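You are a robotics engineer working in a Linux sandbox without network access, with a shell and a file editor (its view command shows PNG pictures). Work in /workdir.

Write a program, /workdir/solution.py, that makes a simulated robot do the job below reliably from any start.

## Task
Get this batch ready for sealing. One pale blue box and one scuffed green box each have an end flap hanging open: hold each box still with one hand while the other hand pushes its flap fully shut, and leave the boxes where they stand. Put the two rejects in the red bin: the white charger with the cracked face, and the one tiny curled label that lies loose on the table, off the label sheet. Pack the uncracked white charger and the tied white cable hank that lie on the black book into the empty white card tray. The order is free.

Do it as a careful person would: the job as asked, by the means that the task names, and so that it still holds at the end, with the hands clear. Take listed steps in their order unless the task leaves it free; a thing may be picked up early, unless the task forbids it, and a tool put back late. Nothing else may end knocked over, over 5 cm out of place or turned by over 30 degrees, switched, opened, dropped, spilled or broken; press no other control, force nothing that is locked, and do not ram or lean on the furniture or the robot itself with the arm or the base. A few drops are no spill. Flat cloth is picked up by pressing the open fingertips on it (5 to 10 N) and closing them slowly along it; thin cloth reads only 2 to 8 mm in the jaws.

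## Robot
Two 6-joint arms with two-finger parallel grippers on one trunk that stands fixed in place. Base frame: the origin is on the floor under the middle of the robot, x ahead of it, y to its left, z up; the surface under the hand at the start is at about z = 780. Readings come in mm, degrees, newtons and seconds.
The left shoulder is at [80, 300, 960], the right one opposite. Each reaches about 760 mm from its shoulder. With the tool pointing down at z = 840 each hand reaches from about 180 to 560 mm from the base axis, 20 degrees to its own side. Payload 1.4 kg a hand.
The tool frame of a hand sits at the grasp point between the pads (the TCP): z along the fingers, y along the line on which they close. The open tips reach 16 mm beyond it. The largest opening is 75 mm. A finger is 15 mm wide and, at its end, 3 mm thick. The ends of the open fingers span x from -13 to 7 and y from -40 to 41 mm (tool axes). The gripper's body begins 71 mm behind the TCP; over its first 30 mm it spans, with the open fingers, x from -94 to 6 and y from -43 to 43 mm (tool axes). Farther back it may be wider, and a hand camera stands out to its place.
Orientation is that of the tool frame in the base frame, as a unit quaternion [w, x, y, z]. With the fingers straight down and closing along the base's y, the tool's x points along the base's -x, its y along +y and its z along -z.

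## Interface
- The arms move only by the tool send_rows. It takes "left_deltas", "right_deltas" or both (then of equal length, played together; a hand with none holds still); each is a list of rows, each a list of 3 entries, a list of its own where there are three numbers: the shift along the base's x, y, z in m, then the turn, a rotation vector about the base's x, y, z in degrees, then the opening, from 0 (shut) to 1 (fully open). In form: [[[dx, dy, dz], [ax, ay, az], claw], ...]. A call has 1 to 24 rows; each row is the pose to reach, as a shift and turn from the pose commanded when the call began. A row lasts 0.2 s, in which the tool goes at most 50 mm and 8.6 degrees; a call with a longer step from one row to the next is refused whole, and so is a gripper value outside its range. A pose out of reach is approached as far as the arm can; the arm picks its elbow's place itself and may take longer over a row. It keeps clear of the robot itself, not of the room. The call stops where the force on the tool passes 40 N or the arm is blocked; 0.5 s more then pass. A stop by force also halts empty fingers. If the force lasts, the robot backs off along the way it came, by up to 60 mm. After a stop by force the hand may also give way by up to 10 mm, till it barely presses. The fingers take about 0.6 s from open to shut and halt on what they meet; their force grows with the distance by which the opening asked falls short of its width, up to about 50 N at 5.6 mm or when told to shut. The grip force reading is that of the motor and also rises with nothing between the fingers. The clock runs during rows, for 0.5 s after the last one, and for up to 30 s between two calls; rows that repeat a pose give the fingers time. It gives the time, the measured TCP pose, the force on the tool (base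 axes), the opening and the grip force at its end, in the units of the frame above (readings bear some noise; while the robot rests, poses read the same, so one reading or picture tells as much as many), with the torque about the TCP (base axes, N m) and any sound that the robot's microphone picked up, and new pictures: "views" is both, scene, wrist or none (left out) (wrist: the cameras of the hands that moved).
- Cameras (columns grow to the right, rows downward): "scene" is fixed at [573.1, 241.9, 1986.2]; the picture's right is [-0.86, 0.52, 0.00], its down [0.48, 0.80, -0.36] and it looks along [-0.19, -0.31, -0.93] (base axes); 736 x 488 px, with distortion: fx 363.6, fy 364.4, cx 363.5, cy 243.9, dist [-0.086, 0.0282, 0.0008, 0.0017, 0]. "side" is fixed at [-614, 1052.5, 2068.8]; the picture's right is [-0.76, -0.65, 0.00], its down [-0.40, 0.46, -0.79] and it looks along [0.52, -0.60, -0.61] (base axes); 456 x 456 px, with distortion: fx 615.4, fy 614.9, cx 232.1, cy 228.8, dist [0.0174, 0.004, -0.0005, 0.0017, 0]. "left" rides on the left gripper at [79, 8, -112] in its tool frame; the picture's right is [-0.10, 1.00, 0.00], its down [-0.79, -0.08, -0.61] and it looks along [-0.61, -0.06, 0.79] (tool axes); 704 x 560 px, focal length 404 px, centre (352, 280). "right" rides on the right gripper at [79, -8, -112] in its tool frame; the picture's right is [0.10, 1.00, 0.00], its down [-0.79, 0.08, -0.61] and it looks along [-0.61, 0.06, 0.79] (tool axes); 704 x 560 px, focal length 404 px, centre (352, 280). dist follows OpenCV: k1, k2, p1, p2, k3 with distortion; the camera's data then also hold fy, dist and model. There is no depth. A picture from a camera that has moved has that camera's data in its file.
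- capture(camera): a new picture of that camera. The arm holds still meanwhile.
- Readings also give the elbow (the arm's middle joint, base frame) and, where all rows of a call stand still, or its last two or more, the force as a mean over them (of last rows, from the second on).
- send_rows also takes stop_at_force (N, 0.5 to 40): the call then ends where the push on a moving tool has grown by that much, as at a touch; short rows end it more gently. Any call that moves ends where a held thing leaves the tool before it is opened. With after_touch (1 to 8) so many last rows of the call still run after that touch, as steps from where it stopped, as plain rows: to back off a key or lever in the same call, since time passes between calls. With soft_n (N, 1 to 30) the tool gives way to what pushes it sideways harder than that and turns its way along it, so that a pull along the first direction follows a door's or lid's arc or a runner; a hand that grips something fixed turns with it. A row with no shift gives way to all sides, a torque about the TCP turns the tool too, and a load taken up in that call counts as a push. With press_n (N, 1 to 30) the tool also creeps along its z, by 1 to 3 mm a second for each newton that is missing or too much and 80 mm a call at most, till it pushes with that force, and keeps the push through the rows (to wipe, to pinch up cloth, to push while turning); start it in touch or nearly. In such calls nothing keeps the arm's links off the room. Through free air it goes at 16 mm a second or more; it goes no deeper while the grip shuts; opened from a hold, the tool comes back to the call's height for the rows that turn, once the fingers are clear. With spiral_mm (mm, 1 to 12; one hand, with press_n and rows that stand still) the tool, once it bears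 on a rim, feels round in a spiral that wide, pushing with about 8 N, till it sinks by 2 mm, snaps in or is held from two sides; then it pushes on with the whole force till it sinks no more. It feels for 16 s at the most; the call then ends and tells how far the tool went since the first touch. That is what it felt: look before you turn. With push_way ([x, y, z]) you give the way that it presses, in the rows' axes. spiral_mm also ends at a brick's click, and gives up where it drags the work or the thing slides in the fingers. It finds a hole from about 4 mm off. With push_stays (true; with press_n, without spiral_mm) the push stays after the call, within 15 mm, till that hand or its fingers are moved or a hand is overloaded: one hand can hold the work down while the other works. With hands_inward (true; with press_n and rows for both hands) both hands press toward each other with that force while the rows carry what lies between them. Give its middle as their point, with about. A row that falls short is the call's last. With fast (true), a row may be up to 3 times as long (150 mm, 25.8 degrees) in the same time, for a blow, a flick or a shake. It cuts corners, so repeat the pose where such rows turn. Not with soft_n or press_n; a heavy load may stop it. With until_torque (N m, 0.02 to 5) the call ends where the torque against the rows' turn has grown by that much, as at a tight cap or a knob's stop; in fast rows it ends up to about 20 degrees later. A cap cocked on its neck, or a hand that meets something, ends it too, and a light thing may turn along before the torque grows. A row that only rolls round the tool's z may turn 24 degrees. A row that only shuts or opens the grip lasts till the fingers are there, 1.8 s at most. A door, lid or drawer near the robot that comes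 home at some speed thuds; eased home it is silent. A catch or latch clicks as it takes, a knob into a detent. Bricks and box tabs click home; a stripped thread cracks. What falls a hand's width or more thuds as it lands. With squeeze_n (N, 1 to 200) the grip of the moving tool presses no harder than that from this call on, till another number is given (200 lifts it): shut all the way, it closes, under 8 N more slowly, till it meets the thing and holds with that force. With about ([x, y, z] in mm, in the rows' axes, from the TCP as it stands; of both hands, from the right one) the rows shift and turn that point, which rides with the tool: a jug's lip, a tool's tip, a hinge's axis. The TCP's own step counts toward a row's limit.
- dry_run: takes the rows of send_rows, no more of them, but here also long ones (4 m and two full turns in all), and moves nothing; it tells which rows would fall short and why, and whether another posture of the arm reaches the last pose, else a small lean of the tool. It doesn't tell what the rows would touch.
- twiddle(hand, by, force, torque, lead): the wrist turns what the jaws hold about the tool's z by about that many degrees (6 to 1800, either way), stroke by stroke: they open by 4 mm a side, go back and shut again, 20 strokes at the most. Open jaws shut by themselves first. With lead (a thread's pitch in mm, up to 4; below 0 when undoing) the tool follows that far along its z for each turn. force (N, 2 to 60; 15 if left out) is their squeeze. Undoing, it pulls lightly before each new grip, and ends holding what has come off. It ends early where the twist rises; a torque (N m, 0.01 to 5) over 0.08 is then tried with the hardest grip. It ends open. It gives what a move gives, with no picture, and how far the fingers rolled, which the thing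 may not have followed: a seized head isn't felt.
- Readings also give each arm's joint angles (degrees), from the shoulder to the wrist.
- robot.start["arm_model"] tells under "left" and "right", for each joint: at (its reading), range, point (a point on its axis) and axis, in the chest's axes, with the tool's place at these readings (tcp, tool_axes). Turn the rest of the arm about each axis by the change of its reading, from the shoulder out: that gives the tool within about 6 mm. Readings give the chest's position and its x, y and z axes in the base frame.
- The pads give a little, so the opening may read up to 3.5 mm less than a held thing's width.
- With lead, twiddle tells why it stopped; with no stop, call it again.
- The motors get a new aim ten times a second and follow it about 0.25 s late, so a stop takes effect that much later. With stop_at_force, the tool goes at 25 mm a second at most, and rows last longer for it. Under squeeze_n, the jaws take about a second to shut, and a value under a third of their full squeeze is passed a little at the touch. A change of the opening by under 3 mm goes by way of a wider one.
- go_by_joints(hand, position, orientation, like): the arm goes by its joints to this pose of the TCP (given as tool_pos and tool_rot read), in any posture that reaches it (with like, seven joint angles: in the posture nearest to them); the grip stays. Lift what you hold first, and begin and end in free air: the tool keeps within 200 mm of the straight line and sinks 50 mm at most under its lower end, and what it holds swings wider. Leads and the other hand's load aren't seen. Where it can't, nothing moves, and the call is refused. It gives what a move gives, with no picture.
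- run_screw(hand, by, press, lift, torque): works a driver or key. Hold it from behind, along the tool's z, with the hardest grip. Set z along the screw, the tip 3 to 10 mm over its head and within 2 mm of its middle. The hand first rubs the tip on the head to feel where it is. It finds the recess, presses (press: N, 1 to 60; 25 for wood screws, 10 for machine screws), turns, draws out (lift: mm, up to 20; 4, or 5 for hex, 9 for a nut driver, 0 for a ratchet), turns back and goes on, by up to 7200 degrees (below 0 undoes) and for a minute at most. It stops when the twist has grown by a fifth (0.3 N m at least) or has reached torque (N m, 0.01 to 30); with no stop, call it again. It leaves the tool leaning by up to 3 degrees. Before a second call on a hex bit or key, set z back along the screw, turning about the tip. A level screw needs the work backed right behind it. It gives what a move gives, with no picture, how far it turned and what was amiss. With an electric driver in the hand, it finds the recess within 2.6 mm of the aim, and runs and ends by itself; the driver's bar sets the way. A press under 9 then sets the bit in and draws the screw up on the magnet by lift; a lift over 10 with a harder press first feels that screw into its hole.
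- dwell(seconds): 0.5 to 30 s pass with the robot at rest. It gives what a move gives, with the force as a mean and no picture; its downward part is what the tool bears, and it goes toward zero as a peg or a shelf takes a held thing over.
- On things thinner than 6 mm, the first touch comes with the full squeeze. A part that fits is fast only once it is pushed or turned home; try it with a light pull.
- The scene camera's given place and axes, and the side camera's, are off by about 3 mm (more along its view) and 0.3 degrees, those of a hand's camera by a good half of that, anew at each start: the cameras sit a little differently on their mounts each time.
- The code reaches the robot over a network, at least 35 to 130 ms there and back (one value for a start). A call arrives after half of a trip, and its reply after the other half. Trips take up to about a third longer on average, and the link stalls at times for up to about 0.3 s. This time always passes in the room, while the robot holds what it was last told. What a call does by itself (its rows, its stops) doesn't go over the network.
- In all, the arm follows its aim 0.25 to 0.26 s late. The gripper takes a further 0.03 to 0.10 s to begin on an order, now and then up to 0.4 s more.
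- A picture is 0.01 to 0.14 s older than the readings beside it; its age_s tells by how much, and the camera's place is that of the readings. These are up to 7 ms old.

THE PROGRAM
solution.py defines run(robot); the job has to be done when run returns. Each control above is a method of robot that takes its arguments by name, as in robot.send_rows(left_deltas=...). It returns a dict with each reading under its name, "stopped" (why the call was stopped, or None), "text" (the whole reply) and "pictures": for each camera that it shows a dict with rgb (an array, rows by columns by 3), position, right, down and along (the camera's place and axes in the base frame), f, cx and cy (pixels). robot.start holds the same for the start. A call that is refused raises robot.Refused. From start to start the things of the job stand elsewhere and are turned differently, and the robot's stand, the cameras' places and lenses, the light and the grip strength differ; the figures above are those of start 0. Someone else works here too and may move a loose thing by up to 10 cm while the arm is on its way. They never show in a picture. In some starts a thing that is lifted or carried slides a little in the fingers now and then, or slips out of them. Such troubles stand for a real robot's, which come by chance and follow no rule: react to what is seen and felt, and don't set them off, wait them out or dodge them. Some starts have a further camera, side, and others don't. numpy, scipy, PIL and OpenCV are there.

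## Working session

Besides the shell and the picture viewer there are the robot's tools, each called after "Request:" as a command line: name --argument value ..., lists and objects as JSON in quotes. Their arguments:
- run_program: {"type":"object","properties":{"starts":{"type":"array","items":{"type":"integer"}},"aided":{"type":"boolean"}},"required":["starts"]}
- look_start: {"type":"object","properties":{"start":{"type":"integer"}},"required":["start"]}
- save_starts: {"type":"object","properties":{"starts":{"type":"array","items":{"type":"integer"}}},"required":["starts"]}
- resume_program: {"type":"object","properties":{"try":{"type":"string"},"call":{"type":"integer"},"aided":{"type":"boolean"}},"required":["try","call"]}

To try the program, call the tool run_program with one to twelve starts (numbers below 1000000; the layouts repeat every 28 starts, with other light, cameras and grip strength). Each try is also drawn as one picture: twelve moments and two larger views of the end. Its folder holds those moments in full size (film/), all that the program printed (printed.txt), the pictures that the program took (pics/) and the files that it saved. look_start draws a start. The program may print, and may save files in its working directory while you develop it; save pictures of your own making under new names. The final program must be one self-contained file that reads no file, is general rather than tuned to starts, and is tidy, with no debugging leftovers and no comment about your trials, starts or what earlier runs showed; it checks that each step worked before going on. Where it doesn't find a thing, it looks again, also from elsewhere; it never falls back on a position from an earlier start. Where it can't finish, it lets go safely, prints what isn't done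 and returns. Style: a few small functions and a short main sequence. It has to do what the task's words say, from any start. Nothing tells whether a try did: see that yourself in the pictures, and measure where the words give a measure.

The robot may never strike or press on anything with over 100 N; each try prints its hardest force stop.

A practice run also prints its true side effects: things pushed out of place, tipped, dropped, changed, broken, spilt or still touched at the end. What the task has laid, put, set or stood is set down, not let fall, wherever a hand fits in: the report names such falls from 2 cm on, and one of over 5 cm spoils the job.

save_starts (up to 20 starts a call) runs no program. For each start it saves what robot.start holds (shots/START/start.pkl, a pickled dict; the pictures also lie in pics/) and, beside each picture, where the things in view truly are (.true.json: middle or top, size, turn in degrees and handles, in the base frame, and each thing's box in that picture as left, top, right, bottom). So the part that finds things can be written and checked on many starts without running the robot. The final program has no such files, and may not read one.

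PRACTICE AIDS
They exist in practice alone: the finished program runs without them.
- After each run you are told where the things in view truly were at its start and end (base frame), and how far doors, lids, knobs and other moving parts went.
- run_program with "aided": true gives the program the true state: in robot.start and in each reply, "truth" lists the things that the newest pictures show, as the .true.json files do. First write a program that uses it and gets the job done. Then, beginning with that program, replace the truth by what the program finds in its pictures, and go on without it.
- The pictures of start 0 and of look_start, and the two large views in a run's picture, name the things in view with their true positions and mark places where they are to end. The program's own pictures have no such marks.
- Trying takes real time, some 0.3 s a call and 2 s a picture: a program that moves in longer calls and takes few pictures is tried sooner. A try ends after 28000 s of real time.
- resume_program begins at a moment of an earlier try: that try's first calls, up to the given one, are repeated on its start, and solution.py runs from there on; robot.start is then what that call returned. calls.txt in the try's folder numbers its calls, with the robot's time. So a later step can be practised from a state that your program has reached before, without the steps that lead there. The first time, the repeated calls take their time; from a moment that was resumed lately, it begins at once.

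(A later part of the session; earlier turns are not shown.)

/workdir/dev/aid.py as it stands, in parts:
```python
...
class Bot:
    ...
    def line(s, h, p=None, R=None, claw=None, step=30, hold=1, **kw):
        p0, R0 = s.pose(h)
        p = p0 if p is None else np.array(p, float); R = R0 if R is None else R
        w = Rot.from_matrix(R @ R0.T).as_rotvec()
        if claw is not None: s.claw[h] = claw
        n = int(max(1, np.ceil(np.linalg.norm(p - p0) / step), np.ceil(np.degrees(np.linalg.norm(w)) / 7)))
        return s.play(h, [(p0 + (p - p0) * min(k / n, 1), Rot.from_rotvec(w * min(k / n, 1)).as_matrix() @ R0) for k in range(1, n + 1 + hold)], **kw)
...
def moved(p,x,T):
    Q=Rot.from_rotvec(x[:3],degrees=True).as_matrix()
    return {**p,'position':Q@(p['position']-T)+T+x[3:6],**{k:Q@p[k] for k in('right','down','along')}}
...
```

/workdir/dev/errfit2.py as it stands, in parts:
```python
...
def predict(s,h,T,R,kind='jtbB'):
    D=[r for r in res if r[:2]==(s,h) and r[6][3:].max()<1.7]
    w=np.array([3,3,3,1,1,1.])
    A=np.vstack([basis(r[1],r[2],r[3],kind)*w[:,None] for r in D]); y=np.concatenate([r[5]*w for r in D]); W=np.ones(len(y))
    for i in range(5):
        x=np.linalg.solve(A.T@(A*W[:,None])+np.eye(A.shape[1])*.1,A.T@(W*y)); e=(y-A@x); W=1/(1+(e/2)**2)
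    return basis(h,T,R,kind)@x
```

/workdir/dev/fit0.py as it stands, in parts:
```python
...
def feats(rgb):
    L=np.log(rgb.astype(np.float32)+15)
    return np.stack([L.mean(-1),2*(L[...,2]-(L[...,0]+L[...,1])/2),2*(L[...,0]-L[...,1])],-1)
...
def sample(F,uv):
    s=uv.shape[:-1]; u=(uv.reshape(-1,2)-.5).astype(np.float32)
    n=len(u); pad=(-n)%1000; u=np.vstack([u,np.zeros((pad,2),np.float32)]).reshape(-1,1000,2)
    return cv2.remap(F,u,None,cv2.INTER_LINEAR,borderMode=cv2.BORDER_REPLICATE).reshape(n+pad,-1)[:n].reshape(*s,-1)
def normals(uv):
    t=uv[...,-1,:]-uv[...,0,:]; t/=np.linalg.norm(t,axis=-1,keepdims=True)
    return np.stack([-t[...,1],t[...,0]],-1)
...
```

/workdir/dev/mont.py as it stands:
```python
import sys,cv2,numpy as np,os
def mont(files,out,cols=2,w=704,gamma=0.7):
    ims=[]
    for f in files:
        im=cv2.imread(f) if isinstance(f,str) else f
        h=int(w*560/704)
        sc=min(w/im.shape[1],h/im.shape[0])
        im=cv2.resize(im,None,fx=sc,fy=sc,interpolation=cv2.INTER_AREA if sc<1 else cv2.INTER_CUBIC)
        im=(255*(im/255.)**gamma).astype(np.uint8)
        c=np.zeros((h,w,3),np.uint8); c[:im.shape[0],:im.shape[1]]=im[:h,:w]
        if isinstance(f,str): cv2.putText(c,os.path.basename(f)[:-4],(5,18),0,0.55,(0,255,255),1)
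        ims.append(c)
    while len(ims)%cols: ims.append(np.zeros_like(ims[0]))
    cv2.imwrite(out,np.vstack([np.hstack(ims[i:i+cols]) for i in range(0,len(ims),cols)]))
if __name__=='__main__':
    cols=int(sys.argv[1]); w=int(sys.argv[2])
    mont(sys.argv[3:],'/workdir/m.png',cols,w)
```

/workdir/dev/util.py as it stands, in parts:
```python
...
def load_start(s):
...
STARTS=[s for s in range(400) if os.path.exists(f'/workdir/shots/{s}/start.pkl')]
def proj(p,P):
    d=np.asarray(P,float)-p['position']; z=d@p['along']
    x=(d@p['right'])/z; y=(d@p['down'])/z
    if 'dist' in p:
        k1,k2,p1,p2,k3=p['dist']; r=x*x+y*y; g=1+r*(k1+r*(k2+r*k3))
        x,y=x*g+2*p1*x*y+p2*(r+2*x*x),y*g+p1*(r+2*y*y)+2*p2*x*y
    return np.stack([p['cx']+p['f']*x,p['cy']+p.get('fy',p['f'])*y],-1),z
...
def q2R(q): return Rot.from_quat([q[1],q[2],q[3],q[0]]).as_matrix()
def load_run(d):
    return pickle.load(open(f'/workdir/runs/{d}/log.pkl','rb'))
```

View /workdir/m.png

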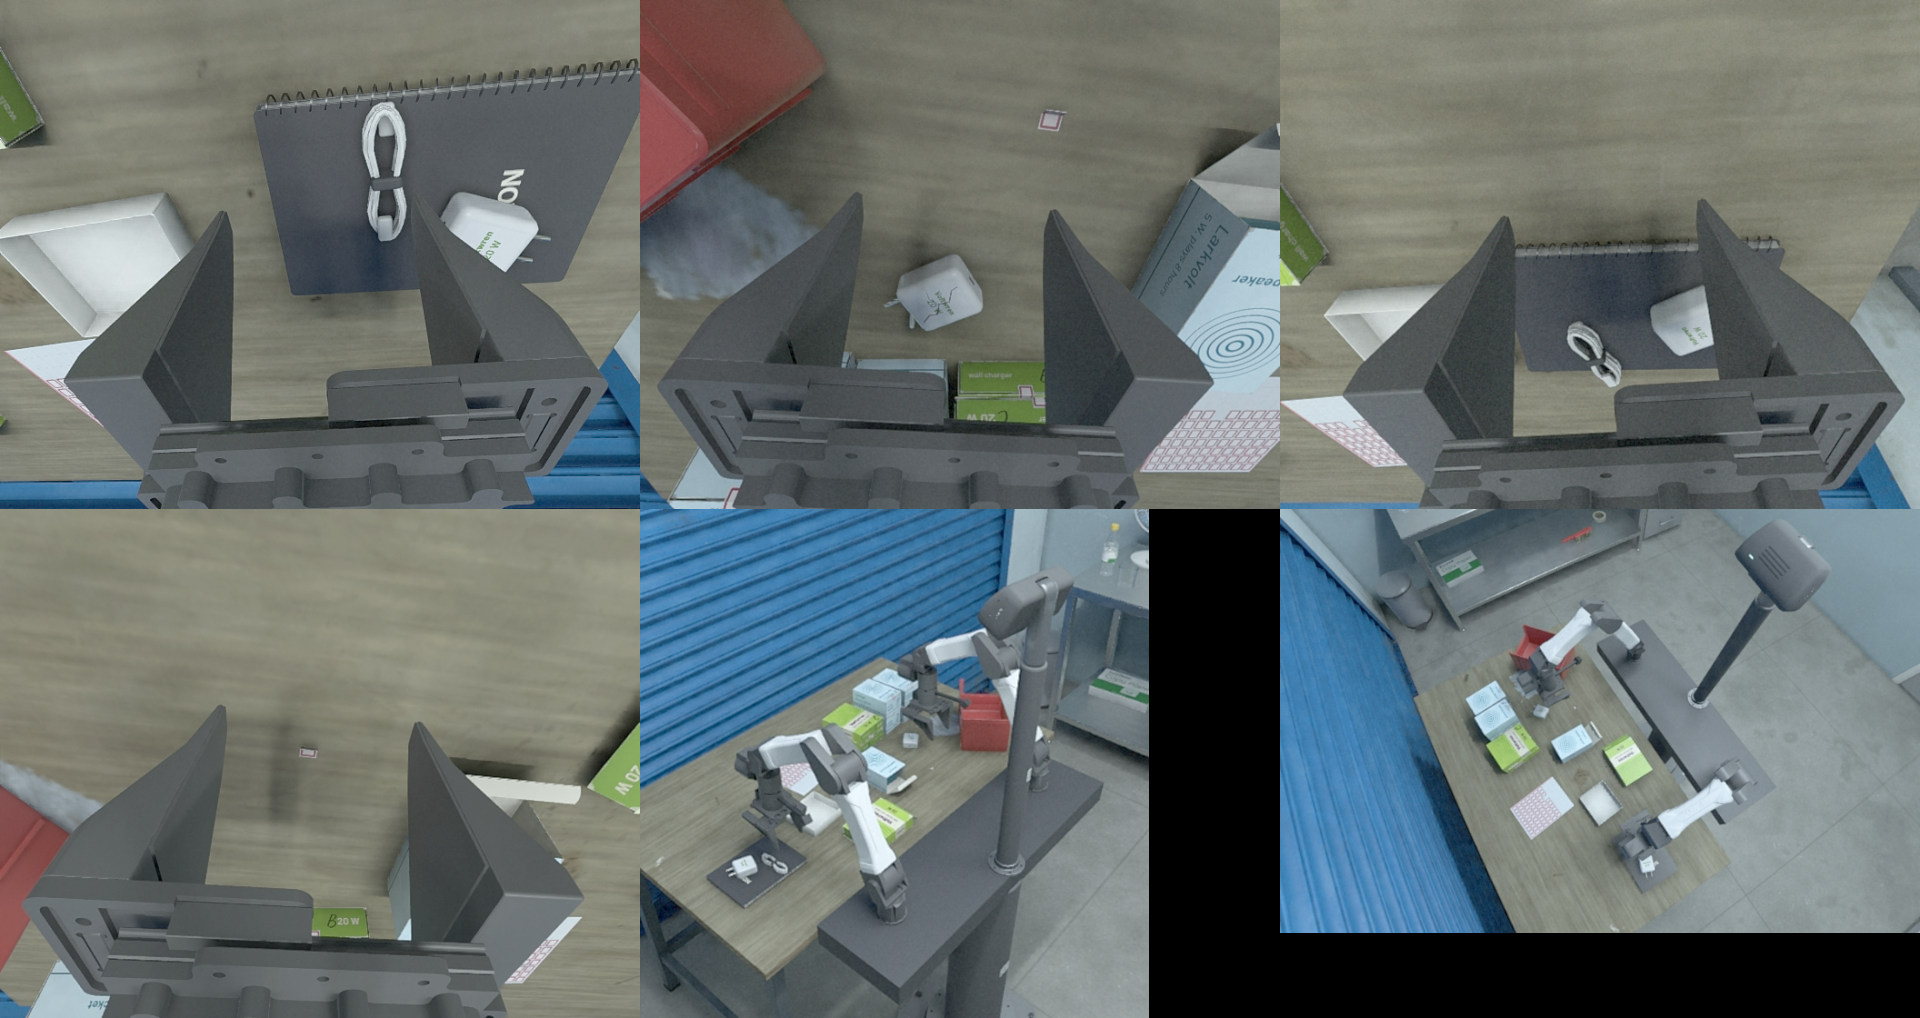

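```bash
cd /workdir/dev; cat > t2.py <<'E'
from util import *
from fit0 import sample, feats, normals
np.set_printoptions(precision=2,suppress=True,linewidth=200)
D=[]
for s in STARTS[:70]:
    d,T=load_start(s)
    for h in ('left','right'):
        p=d['pictures'][h]; R=q2R(d[h+'_tool_rot']); t=np.array(d[h+'_tool_pos'])
        q={**p,'position':(p['position']-t)@R,**{k:p[k]@R for k in('right','down','along')}}
        D.append((s,h,q,d[h+'_width']))
# segments: (A,B, free direction) for +y finger, y relative to w/2
def segs(V):
    S=[]
    for A,B in V:
        for sg in(-1,1): S.append((np.array(A)*[1,sg,1],np.array(B)*[1,sg,1],sg))
    return S
V=[[(7,3.3,13),(7,6,-2)],[(7,7,-6),(6,12,-20)],[(6,15,-28),(6,25,-46)],[(-4,0,13),(-14,0,1)],[(-17,0,-2),(-36,0,-21)],[(-44,0,-27),(-70,0,-42)]]
def pts(V,w):
    out=[]
    for A,B,sg in segs(V):
        out.append(A+np.linspace(0,1,9)[:,None]*(B-A)+[0,sg*w/2,0])
    return np.array(out)
def fit(q,P,F):
    x=np.zeros(3)
    for rng in (14,8,4,3):
        cam=lambda x:{**q,'position':q['position']+x}
        uv=proj(cam(x),P)[0]; n=normals(uv); s=np.arange(-rng-1,rng+1.1,.25)
        pr=sample(F,uv[:,None]+s[None,:,None,None]*n[:,None,None,:]).mean(2)
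        G=np.linalg.norm(pr[:,8:]-pr[:,:-8],axis=-1); s=s[4:-4]
        i=(G*np.exp(-.5*(s/rng)**2)).argmax(1); tgt=(uv[:,4]*n).sum(1)+s[i]
        f=lambda x:(proj(cam(x),P[:,4])[0]*n).sum(1)-tgt
        for it in range(3):
            r=f(x); J=np.array([(f(x+e*1e-2)-r)/1e-2 for e in np.eye(3)]).T; W=1/(1+(r/(rng/3))**2)
            x=x-np.linalg.solve(J.T@(J*W[:,None])+np.eye(3)/9,J.T@(W*r)+x/9)
    return x,f(x)
if __name__=='__main__':
    ims=[]
    for s,h,q,w in D[:4]:
        P=pts(V,w); F=cv2.GaussianBlur(feats(q['rgb']),(0,0),.8); x,r=fit(q,P,F); print(s,h,x,r)
        im=(255*(q['rgb'][...,::-1]/255.)**.5).astype(np.uint8); im=cv2.resize(im,None,fx=1.4,fy=1.4)
        for u in proj({**q,'position':q['position']+x},P)[0]*1.4: cv2.line(im,tuple(u[0].astype(int)),tuple(u[-1].astype(int)),(0,255,255),1)
        ims.append(im[270:700])
    cv2.imwrite('/workdir/m.png',np.vstack([np.hstack(ims[:2]),np.hstack(ims[2:])]))
E
python3 t2.py
```

```text
0 left [0.29 0.4  0.02] [ 0.44 -0.19  0.01 -1.03 -0.79  0.24  2.17 -1.96 -0.61  1.06  0.07  0.36]
0 right [0.14 1.37 2.05] [-0.02  0.29 -0.29  0.06 -0.08 -0.91  2.04 -2.01  0.04  0.24 -0.2   2.97]
1 left [ 2.22 -1.61  4.11] [-0.01 -0.29  0.25 -1.05 -0.22  0.42  2.19 -2.25 -0.31  0.75 -3.07  1.  ]
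1 right [ 0.14 -0.13  0.98] [-0.1  -0.32  0.67  0.41  0.27  1.06  0.34 -1.23 -1.42 -0.47 -0.45  2.07]
```

View /workdir/m.png

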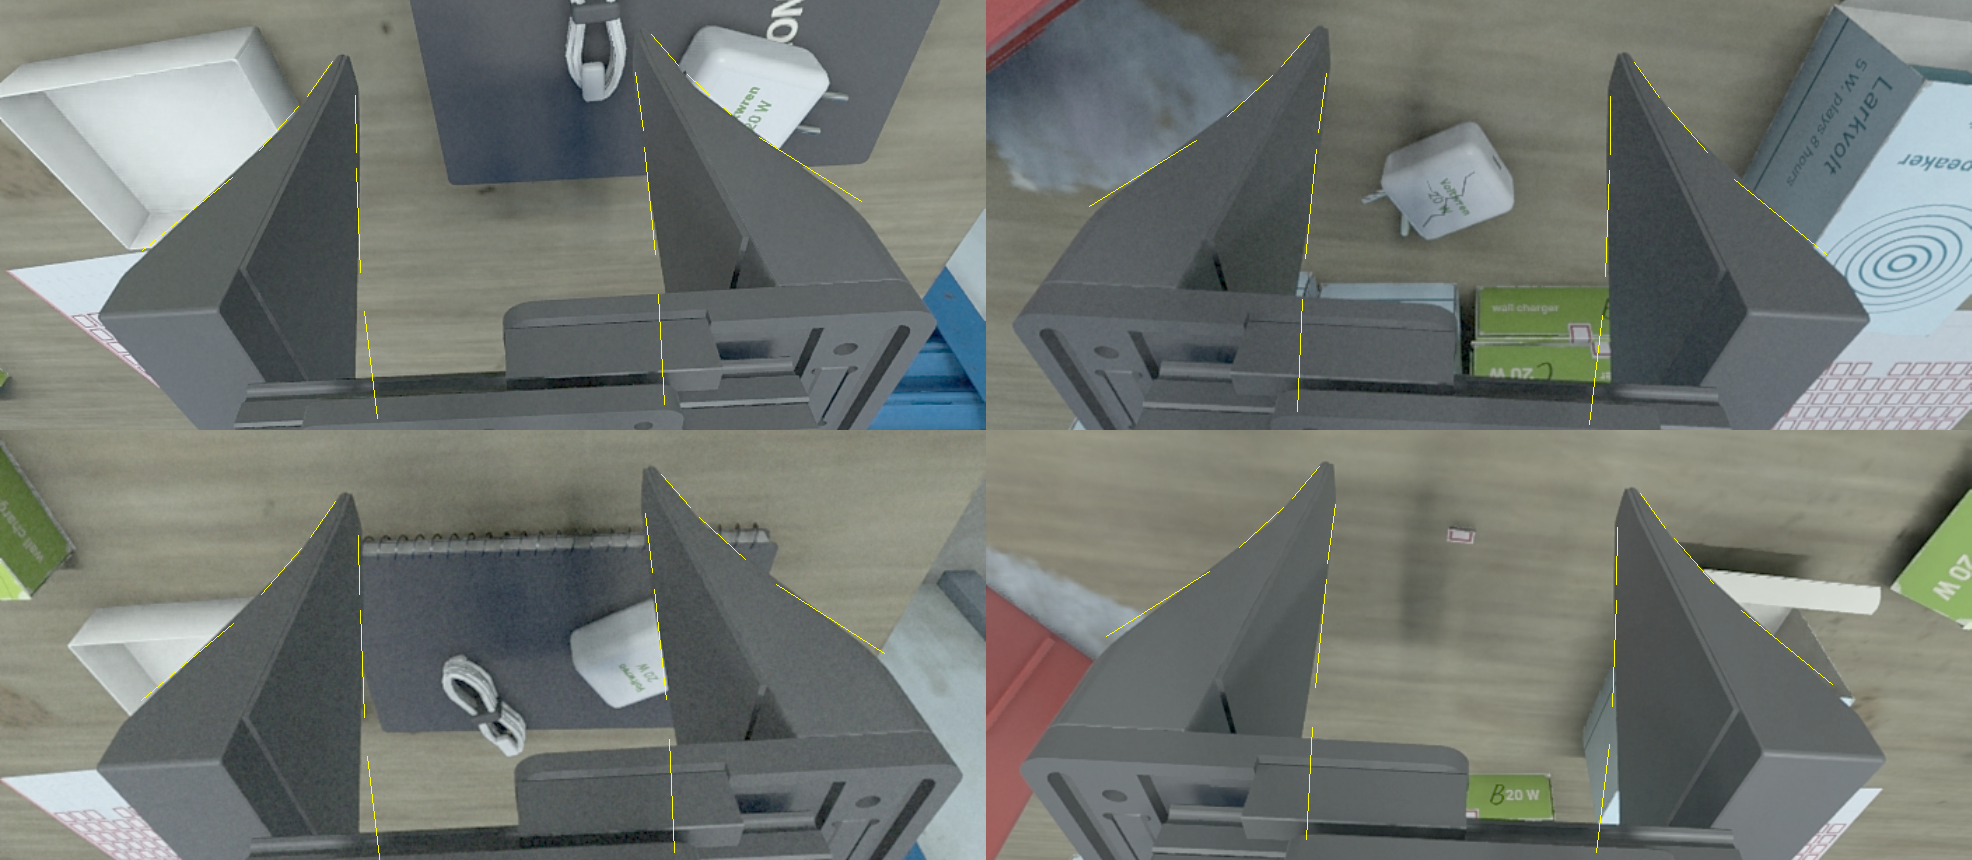

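```bash
cd /workdir/dev; cat > t3.py <<'E'
from t2 import *
# points given for the left hand; mirrored in y for the right. kind: finger (both signs) or bar
V=np.array([[(7,3.,13),(7,5.5,-1)],[(7,7,-6),(6,12,-20)],[(6,15,-28),(6,22,-42)],[(-4,0,13),(-14,0,1)],[(-17,0,-2),(-34,0,-19)],[(6,-36,-53),(6,-22,-53)],[(6,-41,-57),(6,-41,-64)]],float)
free=[1,1,1,1,1,2,1]; both=[1,1,1,1,1,0,0]
def build(V,w,h):
    out=[];idx=[]
    for i,(A,B) in enumerate(V):
        for sg in((-1,1) if both[i] else (1 if h=='left' else -1,)):
            out.append((A+np.linspace(0,1,9)[:,None]*(B-A)+[0,w/2,0])*[1,sg,1]); idx.append((i,sg))
    return np.array(out),idx
FF=[cv2.GaussianBlur(feats(q['rgb']),(0,0),.8)[190:430].astype(np.float16) for s,h,q,w in D]
for it in range(5):
    X=[];acc=[[[],[]] for v in V];RR=[]
    for (s,h,q,w),F in zip(D,FF):
        q={**q,'cy':q['cy']-190}; F=F.astype(np.float32)
        P,idx=build(V,w,h); x,r=fit(q,P,F); X.append(x*[1,1 if h=='left' else -1,1]); RR.append(r)
        c={**q,'position':q['position']+x}
        for Pk,(i,sg) in zip(P,idx):
            uv=proj(c,Pk)[0]; n=normals(uv); e=np.zeros(3); e[free[i]]=sg if free[i]==1 else 1
            g=(proj(c,Pk+e)[0]-uv)@n
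            ss=np.arange(-7,7.1,.25)
            for j,sl in enumerate((slice(0,4),slice(5,9))):
                pr=sample(F,uv[None,sl]+ss[:,None,None]*n).mean(1); G=np.linalg.norm(pr[8:]-pr[:-8],axis=-1)
                acc[i][j].append(ss[4:-4][G.argmax()]/g[sl].mean())
    X=np.array(X); m=np.median(X,0); print('mean',m,'sd',X.std(0),'res',np.median(abs(np.array(RR)),0))
    for i in range(len(V)):
        a,b=np.median(acc[i],axis=1); mid=(a+b)/2; sl=(b-a)/2/.625
        V[i,0,free[i]]+=mid-sl; V[i,1,free[i]]+=mid+sl
    V[...,0]-=m[0]*.8; V[...,2]-=m[2]*.8
print(V.round(1).tolist())
X=np.array(X); al=np.array([-.61,0,.79]); print('along sd',(X@al).std(),'across',(X@[.79,0,.61]).std(), 'max',abs(X).max(0))
print([(D[i][:2],X[i].round(1)) for i in range(len(D)) if D[i][0] in (0,21,25)])
print('bad',[(D[i][:2],(abs(r)>1.5).sum()) for i,r in enumerate(RR) if (abs(r)>1.5).sum()>2])
ims=[]
for s,h,q,w in D[:4]:
    P=build(V,w,h)[0]; F=cv2.GaussianBlur(feats(q['rgb']),(0,0),.8); x,r=fit(q,P,F)
    im=(255*(q['rgb'][...,::-1]/255.)**.5).astype(np.uint8); im=cv2.resize(im,None,fx=1.2,fy=1.2)
    for u in proj({**q,'position':q['position']+x},P)[0]*1.2: cv2.line(im,tuple(u[0].astype(int)),tuple(u[-1].astype(int)),(0,255,255),1)
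    ims.append(im[230:580])
cv2.imwrite('/workdir/m.png',np.vstack([np.hstack(ims[:2]),np.hstack(ims[2:])]))
E
python3 t3.py
```

```text
mean [ 1.08  0.03 -0.8 ] sd [1.67 1.2  2.01] res [0.45 0.42 0.74 0.77 0.26 0.42 0.51 0.54 1.32 1.08 0.42 0.71]
mean [ 0.37  0.11 -0.3 ] sd [1.61 1.21 1.74] res [0.16 0.22 0.23 0.23 0.29 0.37 0.55 0.54 0.46 0.45 0.57 0.82]
mean [ 0.1   0.1  -0.13] sd [1.61 1.21 1.76] res [0.16 0.2  0.22 0.21 0.25 0.38 0.5  0.55 0.48 0.52 0.6  0.8 ]
mean [-0.01  0.11  0.01] sd [1.63 1.21 1.78] res [0.17 0.19 0.23 0.24 0.3  0.39 0.51 0.53 0.45 0.49 0.65 0.82]
mean [ 0.05  0.11 -0.02] sd [1.62 1.21 1.79] res [0.16 0.21 0.22 0.25 0.28 0.4  0.48 0.53 0.48 0.47 0.63 0.76]
[[[5.7, 3.2, 14.0], [5.7, 5.7, -0.0]], [[5.7, 6.2, -5.0], [4.7, 12.1, -19.0]], [[4.7, 15.6, -27.0], [4.7, 21.4, -41.0]], [[-5.3, -0.0, 14.0], [-15.3, -0.2, 2.0]], [[-18.3, -0.0, -1.0], [-35.3, 1.4, -18.0]], [[4.7, -36.0, -51.5], [4.7, -22.0, -52.0]], [[4.7, -40.3, -56.0], [4.7, -40.5, -63.0]]]
along sd 2.1825469626809264 across 1.0199475670134888 max [4.23 4.41 5.77]
[((0, 'left'), array([-0.5,  0.6, -0.2])), ((0, 'right'), array([-0.1, -1.1, -2.2])), ((21, 'left'), array([ 1. , -1.8, -1.7])), ((21, 'right'), array([-0.7, -0.8,  0.1])), ((25, 'left'), array([-2.8,  1.6,  1.5])), ((25, 'right'), array([ 0.6,  1.5, -0.5]))]
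bad [((2, 'left'), np.int64(3)), ((7, 'left'), np.int64(3)), ((43, 'right'), np.int64(3)), ((49, 'left'), np.int64(4)), ((56, 'left'), np.int64(4)), ((58, 'left'), np.int64(3)), ((71, 'right'), np.int64(4))]
```

View /workdir/m.png

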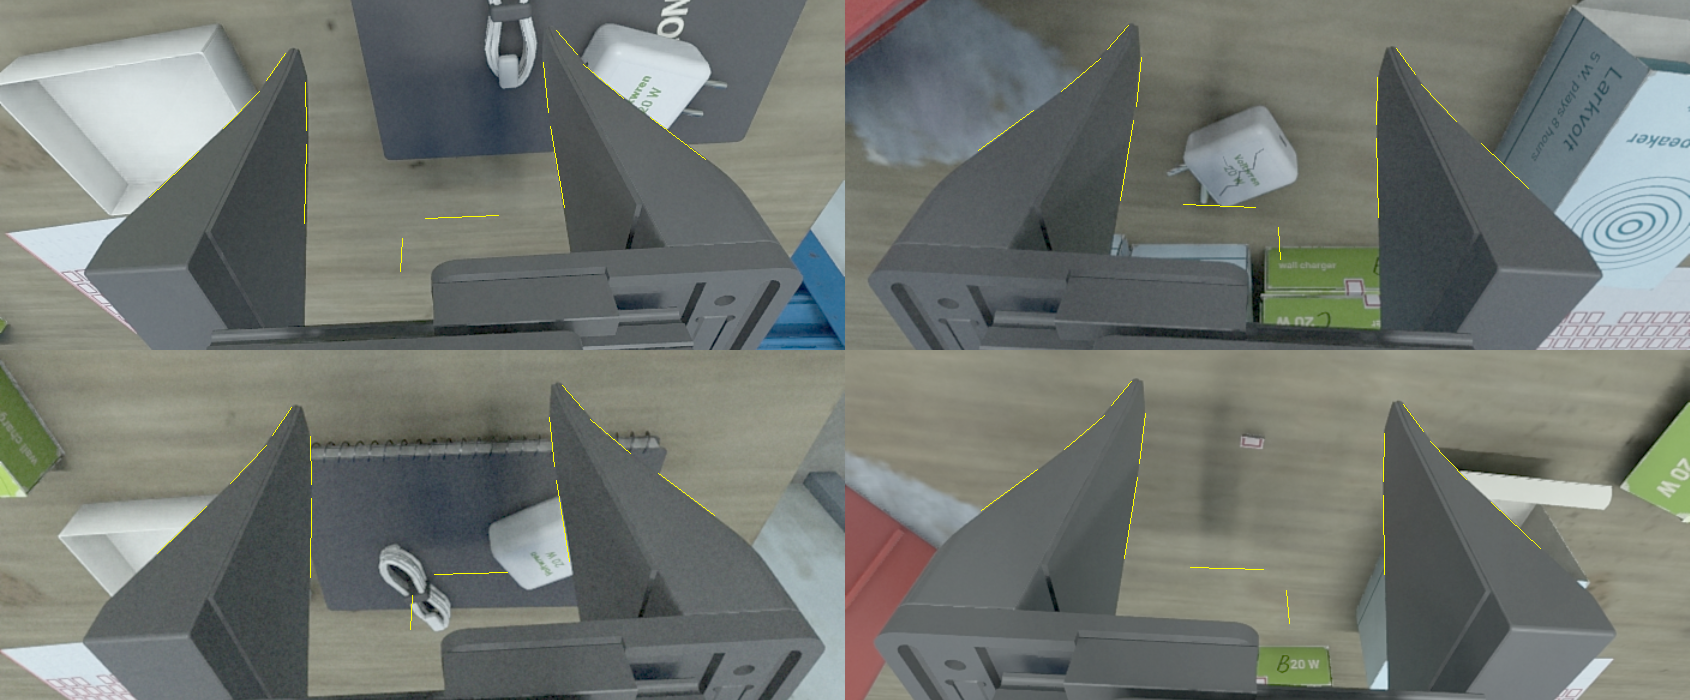

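```bash
cd /workdir/dev; sed -i 's/\[(6,-36,-53),(6,-22,-53)\],\[(6,-41,-57),(6,-41,-64)\]/[(6,-30,-66),(6,-20,-66)],[(6,-35,-70),(6,-35,-75)]/' t3.py; python3 t3.py
```

```text
mean [ 1.71  0.19 -2.47] sd [1.58 1.17 1.51] res [0.54 0.48 0.78 0.79 0.26 0.43 1.02 0.76 1.96 1.78 0.62 0.4 ]
mean [ 0.48  0.19 -1.2 ] sd [1.58 1.2  1.58] res [0.21 0.24 0.25 0.25 0.27 0.35 0.47 0.42 0.48 0.42 0.33 0.53]
mean [ 0.17  0.19 -0.29] sd [1.56 1.2  1.58] res [0.17 0.22 0.2  0.22 0.22 0.24 0.24 0.24 0.23 0.21 0.08 0.53]
mean [ 0.03  0.2  -0.09] sd [1.57 1.2  1.58] res [0.17 0.2  0.2  0.21 0.22 0.25 0.22 0.24 0.22 0.21 0.08 0.54]
mean [ 0.01  0.19 -0.03] sd [1.58 1.2  1.6 ] res [0.18 0.21 0.2  0.23 0.23 0.26 0.22 0.23 0.22 0.21 0.08 0.56]
[[[5.1, 3.3, 16.3], [5.1, 5.9, 2.3]], [[5.1, 6.5, -2.7], [4.1, 11.7, -16.7]], [[4.1, 15.4, -24.7], [4.1, 21.2, -38.7]], [[-5.9, 0.5, 16.3], [-15.9, 0.3, 4.3]], [[-18.9, 0.5, 1.3], [-35.9, 1.8, -15.7]], [[4.1, -30.0, -62.4], [4.1, -20.0, -62.4]], [[4.1, -35.1, -66.7], [4.1, -35.2, -71.7]]]
along sd 1.9650331948883606 across 1.0808718238157946 max [4.65 4.31 4.04]
[((0, 'left'), array([ 0. ,  0.7, -2.2])), ((0, 'right'), array([-0.5, -1.1, -0.8])), ((21, 'left'), array([ 0.9, -1.7, -1.3])), ((21, 'right'), array([-0.3, -0.8, -1.7])), ((25, 'left'), array([-2.7,  1.7,  0.7])), ((25, 'right'), array([-0.1,  1.5,  2.4]))]
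bad [((1, 'left'), np.int64(4)), ((9, 'left'), np.int64(4)), ((11, 'right'), np.int64(4)), ((13, 'right'), np.int64(4)), ((20, 'left'), np.int64(5)), ((27, 'left'), np.int64(3)), ((36, 'left'), np.int64(4)), ((42, 'right'), np.int64(4)), ((43, 'right'), np.int64(3)), ((54, 'left'), np.int64(5))]
```

View /workdir/m.png

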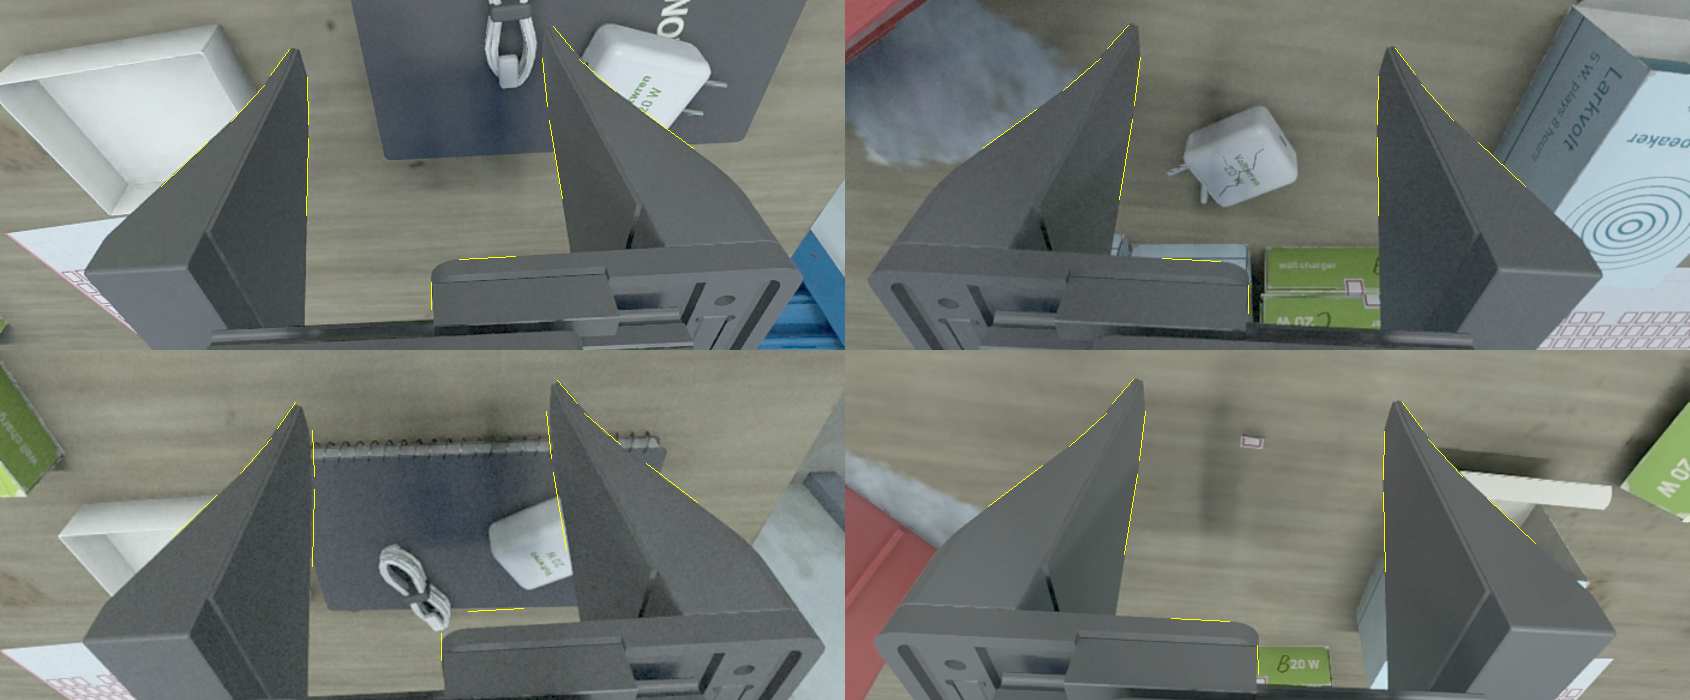

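```bash
cd /workdir/dev; cat > t4.py <<'E'
from util import *
from mont import mont
from kin import rot
ims=[]
def crop(p,c,half):
    uv,z=proj(p,c); r=int(half*p['f']/z); u,v=uv.astype(int)
    if min(u-r,v-r)<-r//2 or u+r>730 or v>260 or z<0: return None
    im=cv2.getRectSubPix(p['rgb'][...,::-1].copy(),(2*r,2*r),(float(u),float(v)))
    return cv2.resize(im,(190,190),interpolation=cv2.INTER_CUBIC)
import errfit2, fit0
rows={k:[] for k in('label','hank','reject','charger')}
for run,s in (('004_start0',0),('004_start21',21),('004_start25',25),('008_start0',0)):
    L=load_run(run); _,Tr=load_start(s)
    for t,r in L:
        for h,p in r.get('pictures',{}).items():
            if h in('left','right'):
                T,R=np.array(r[h+'_tool_pos']),q2R(r[h+'_tool_rot'])
                q=fit0.moved(p,errfit2.predict(s,h,T,R),T)
                for k,z,half in(('label',782,16),('hank',801,55),('reject',793,55),('charger',806,55)):
                    c=crop(q,np.r_[Tr[k][:2],z],half)
                    if c is not None: rows[k].append(c)
print({k:len(v) for k,v in rows.items()})
out=[]
for k,n in(('label',20),('hank',10),('reject',10),('charger',10)):
    v=rows[k]; v=[v[i] for i in np.linspace(0,len(v)-1,n).astype(int)]
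    for i in range(0,n,10): out.append(np.hstack(v[i:i+10]))
cv2.imwrite('/workdir/m.png',(255*(np.vstack(out)/255.)**.7).astype(np.uint8))
E
python3 t4.py
```

```text
{'label': 26, 'hank': 19, 'reject': 16, 'charger': 13}
```

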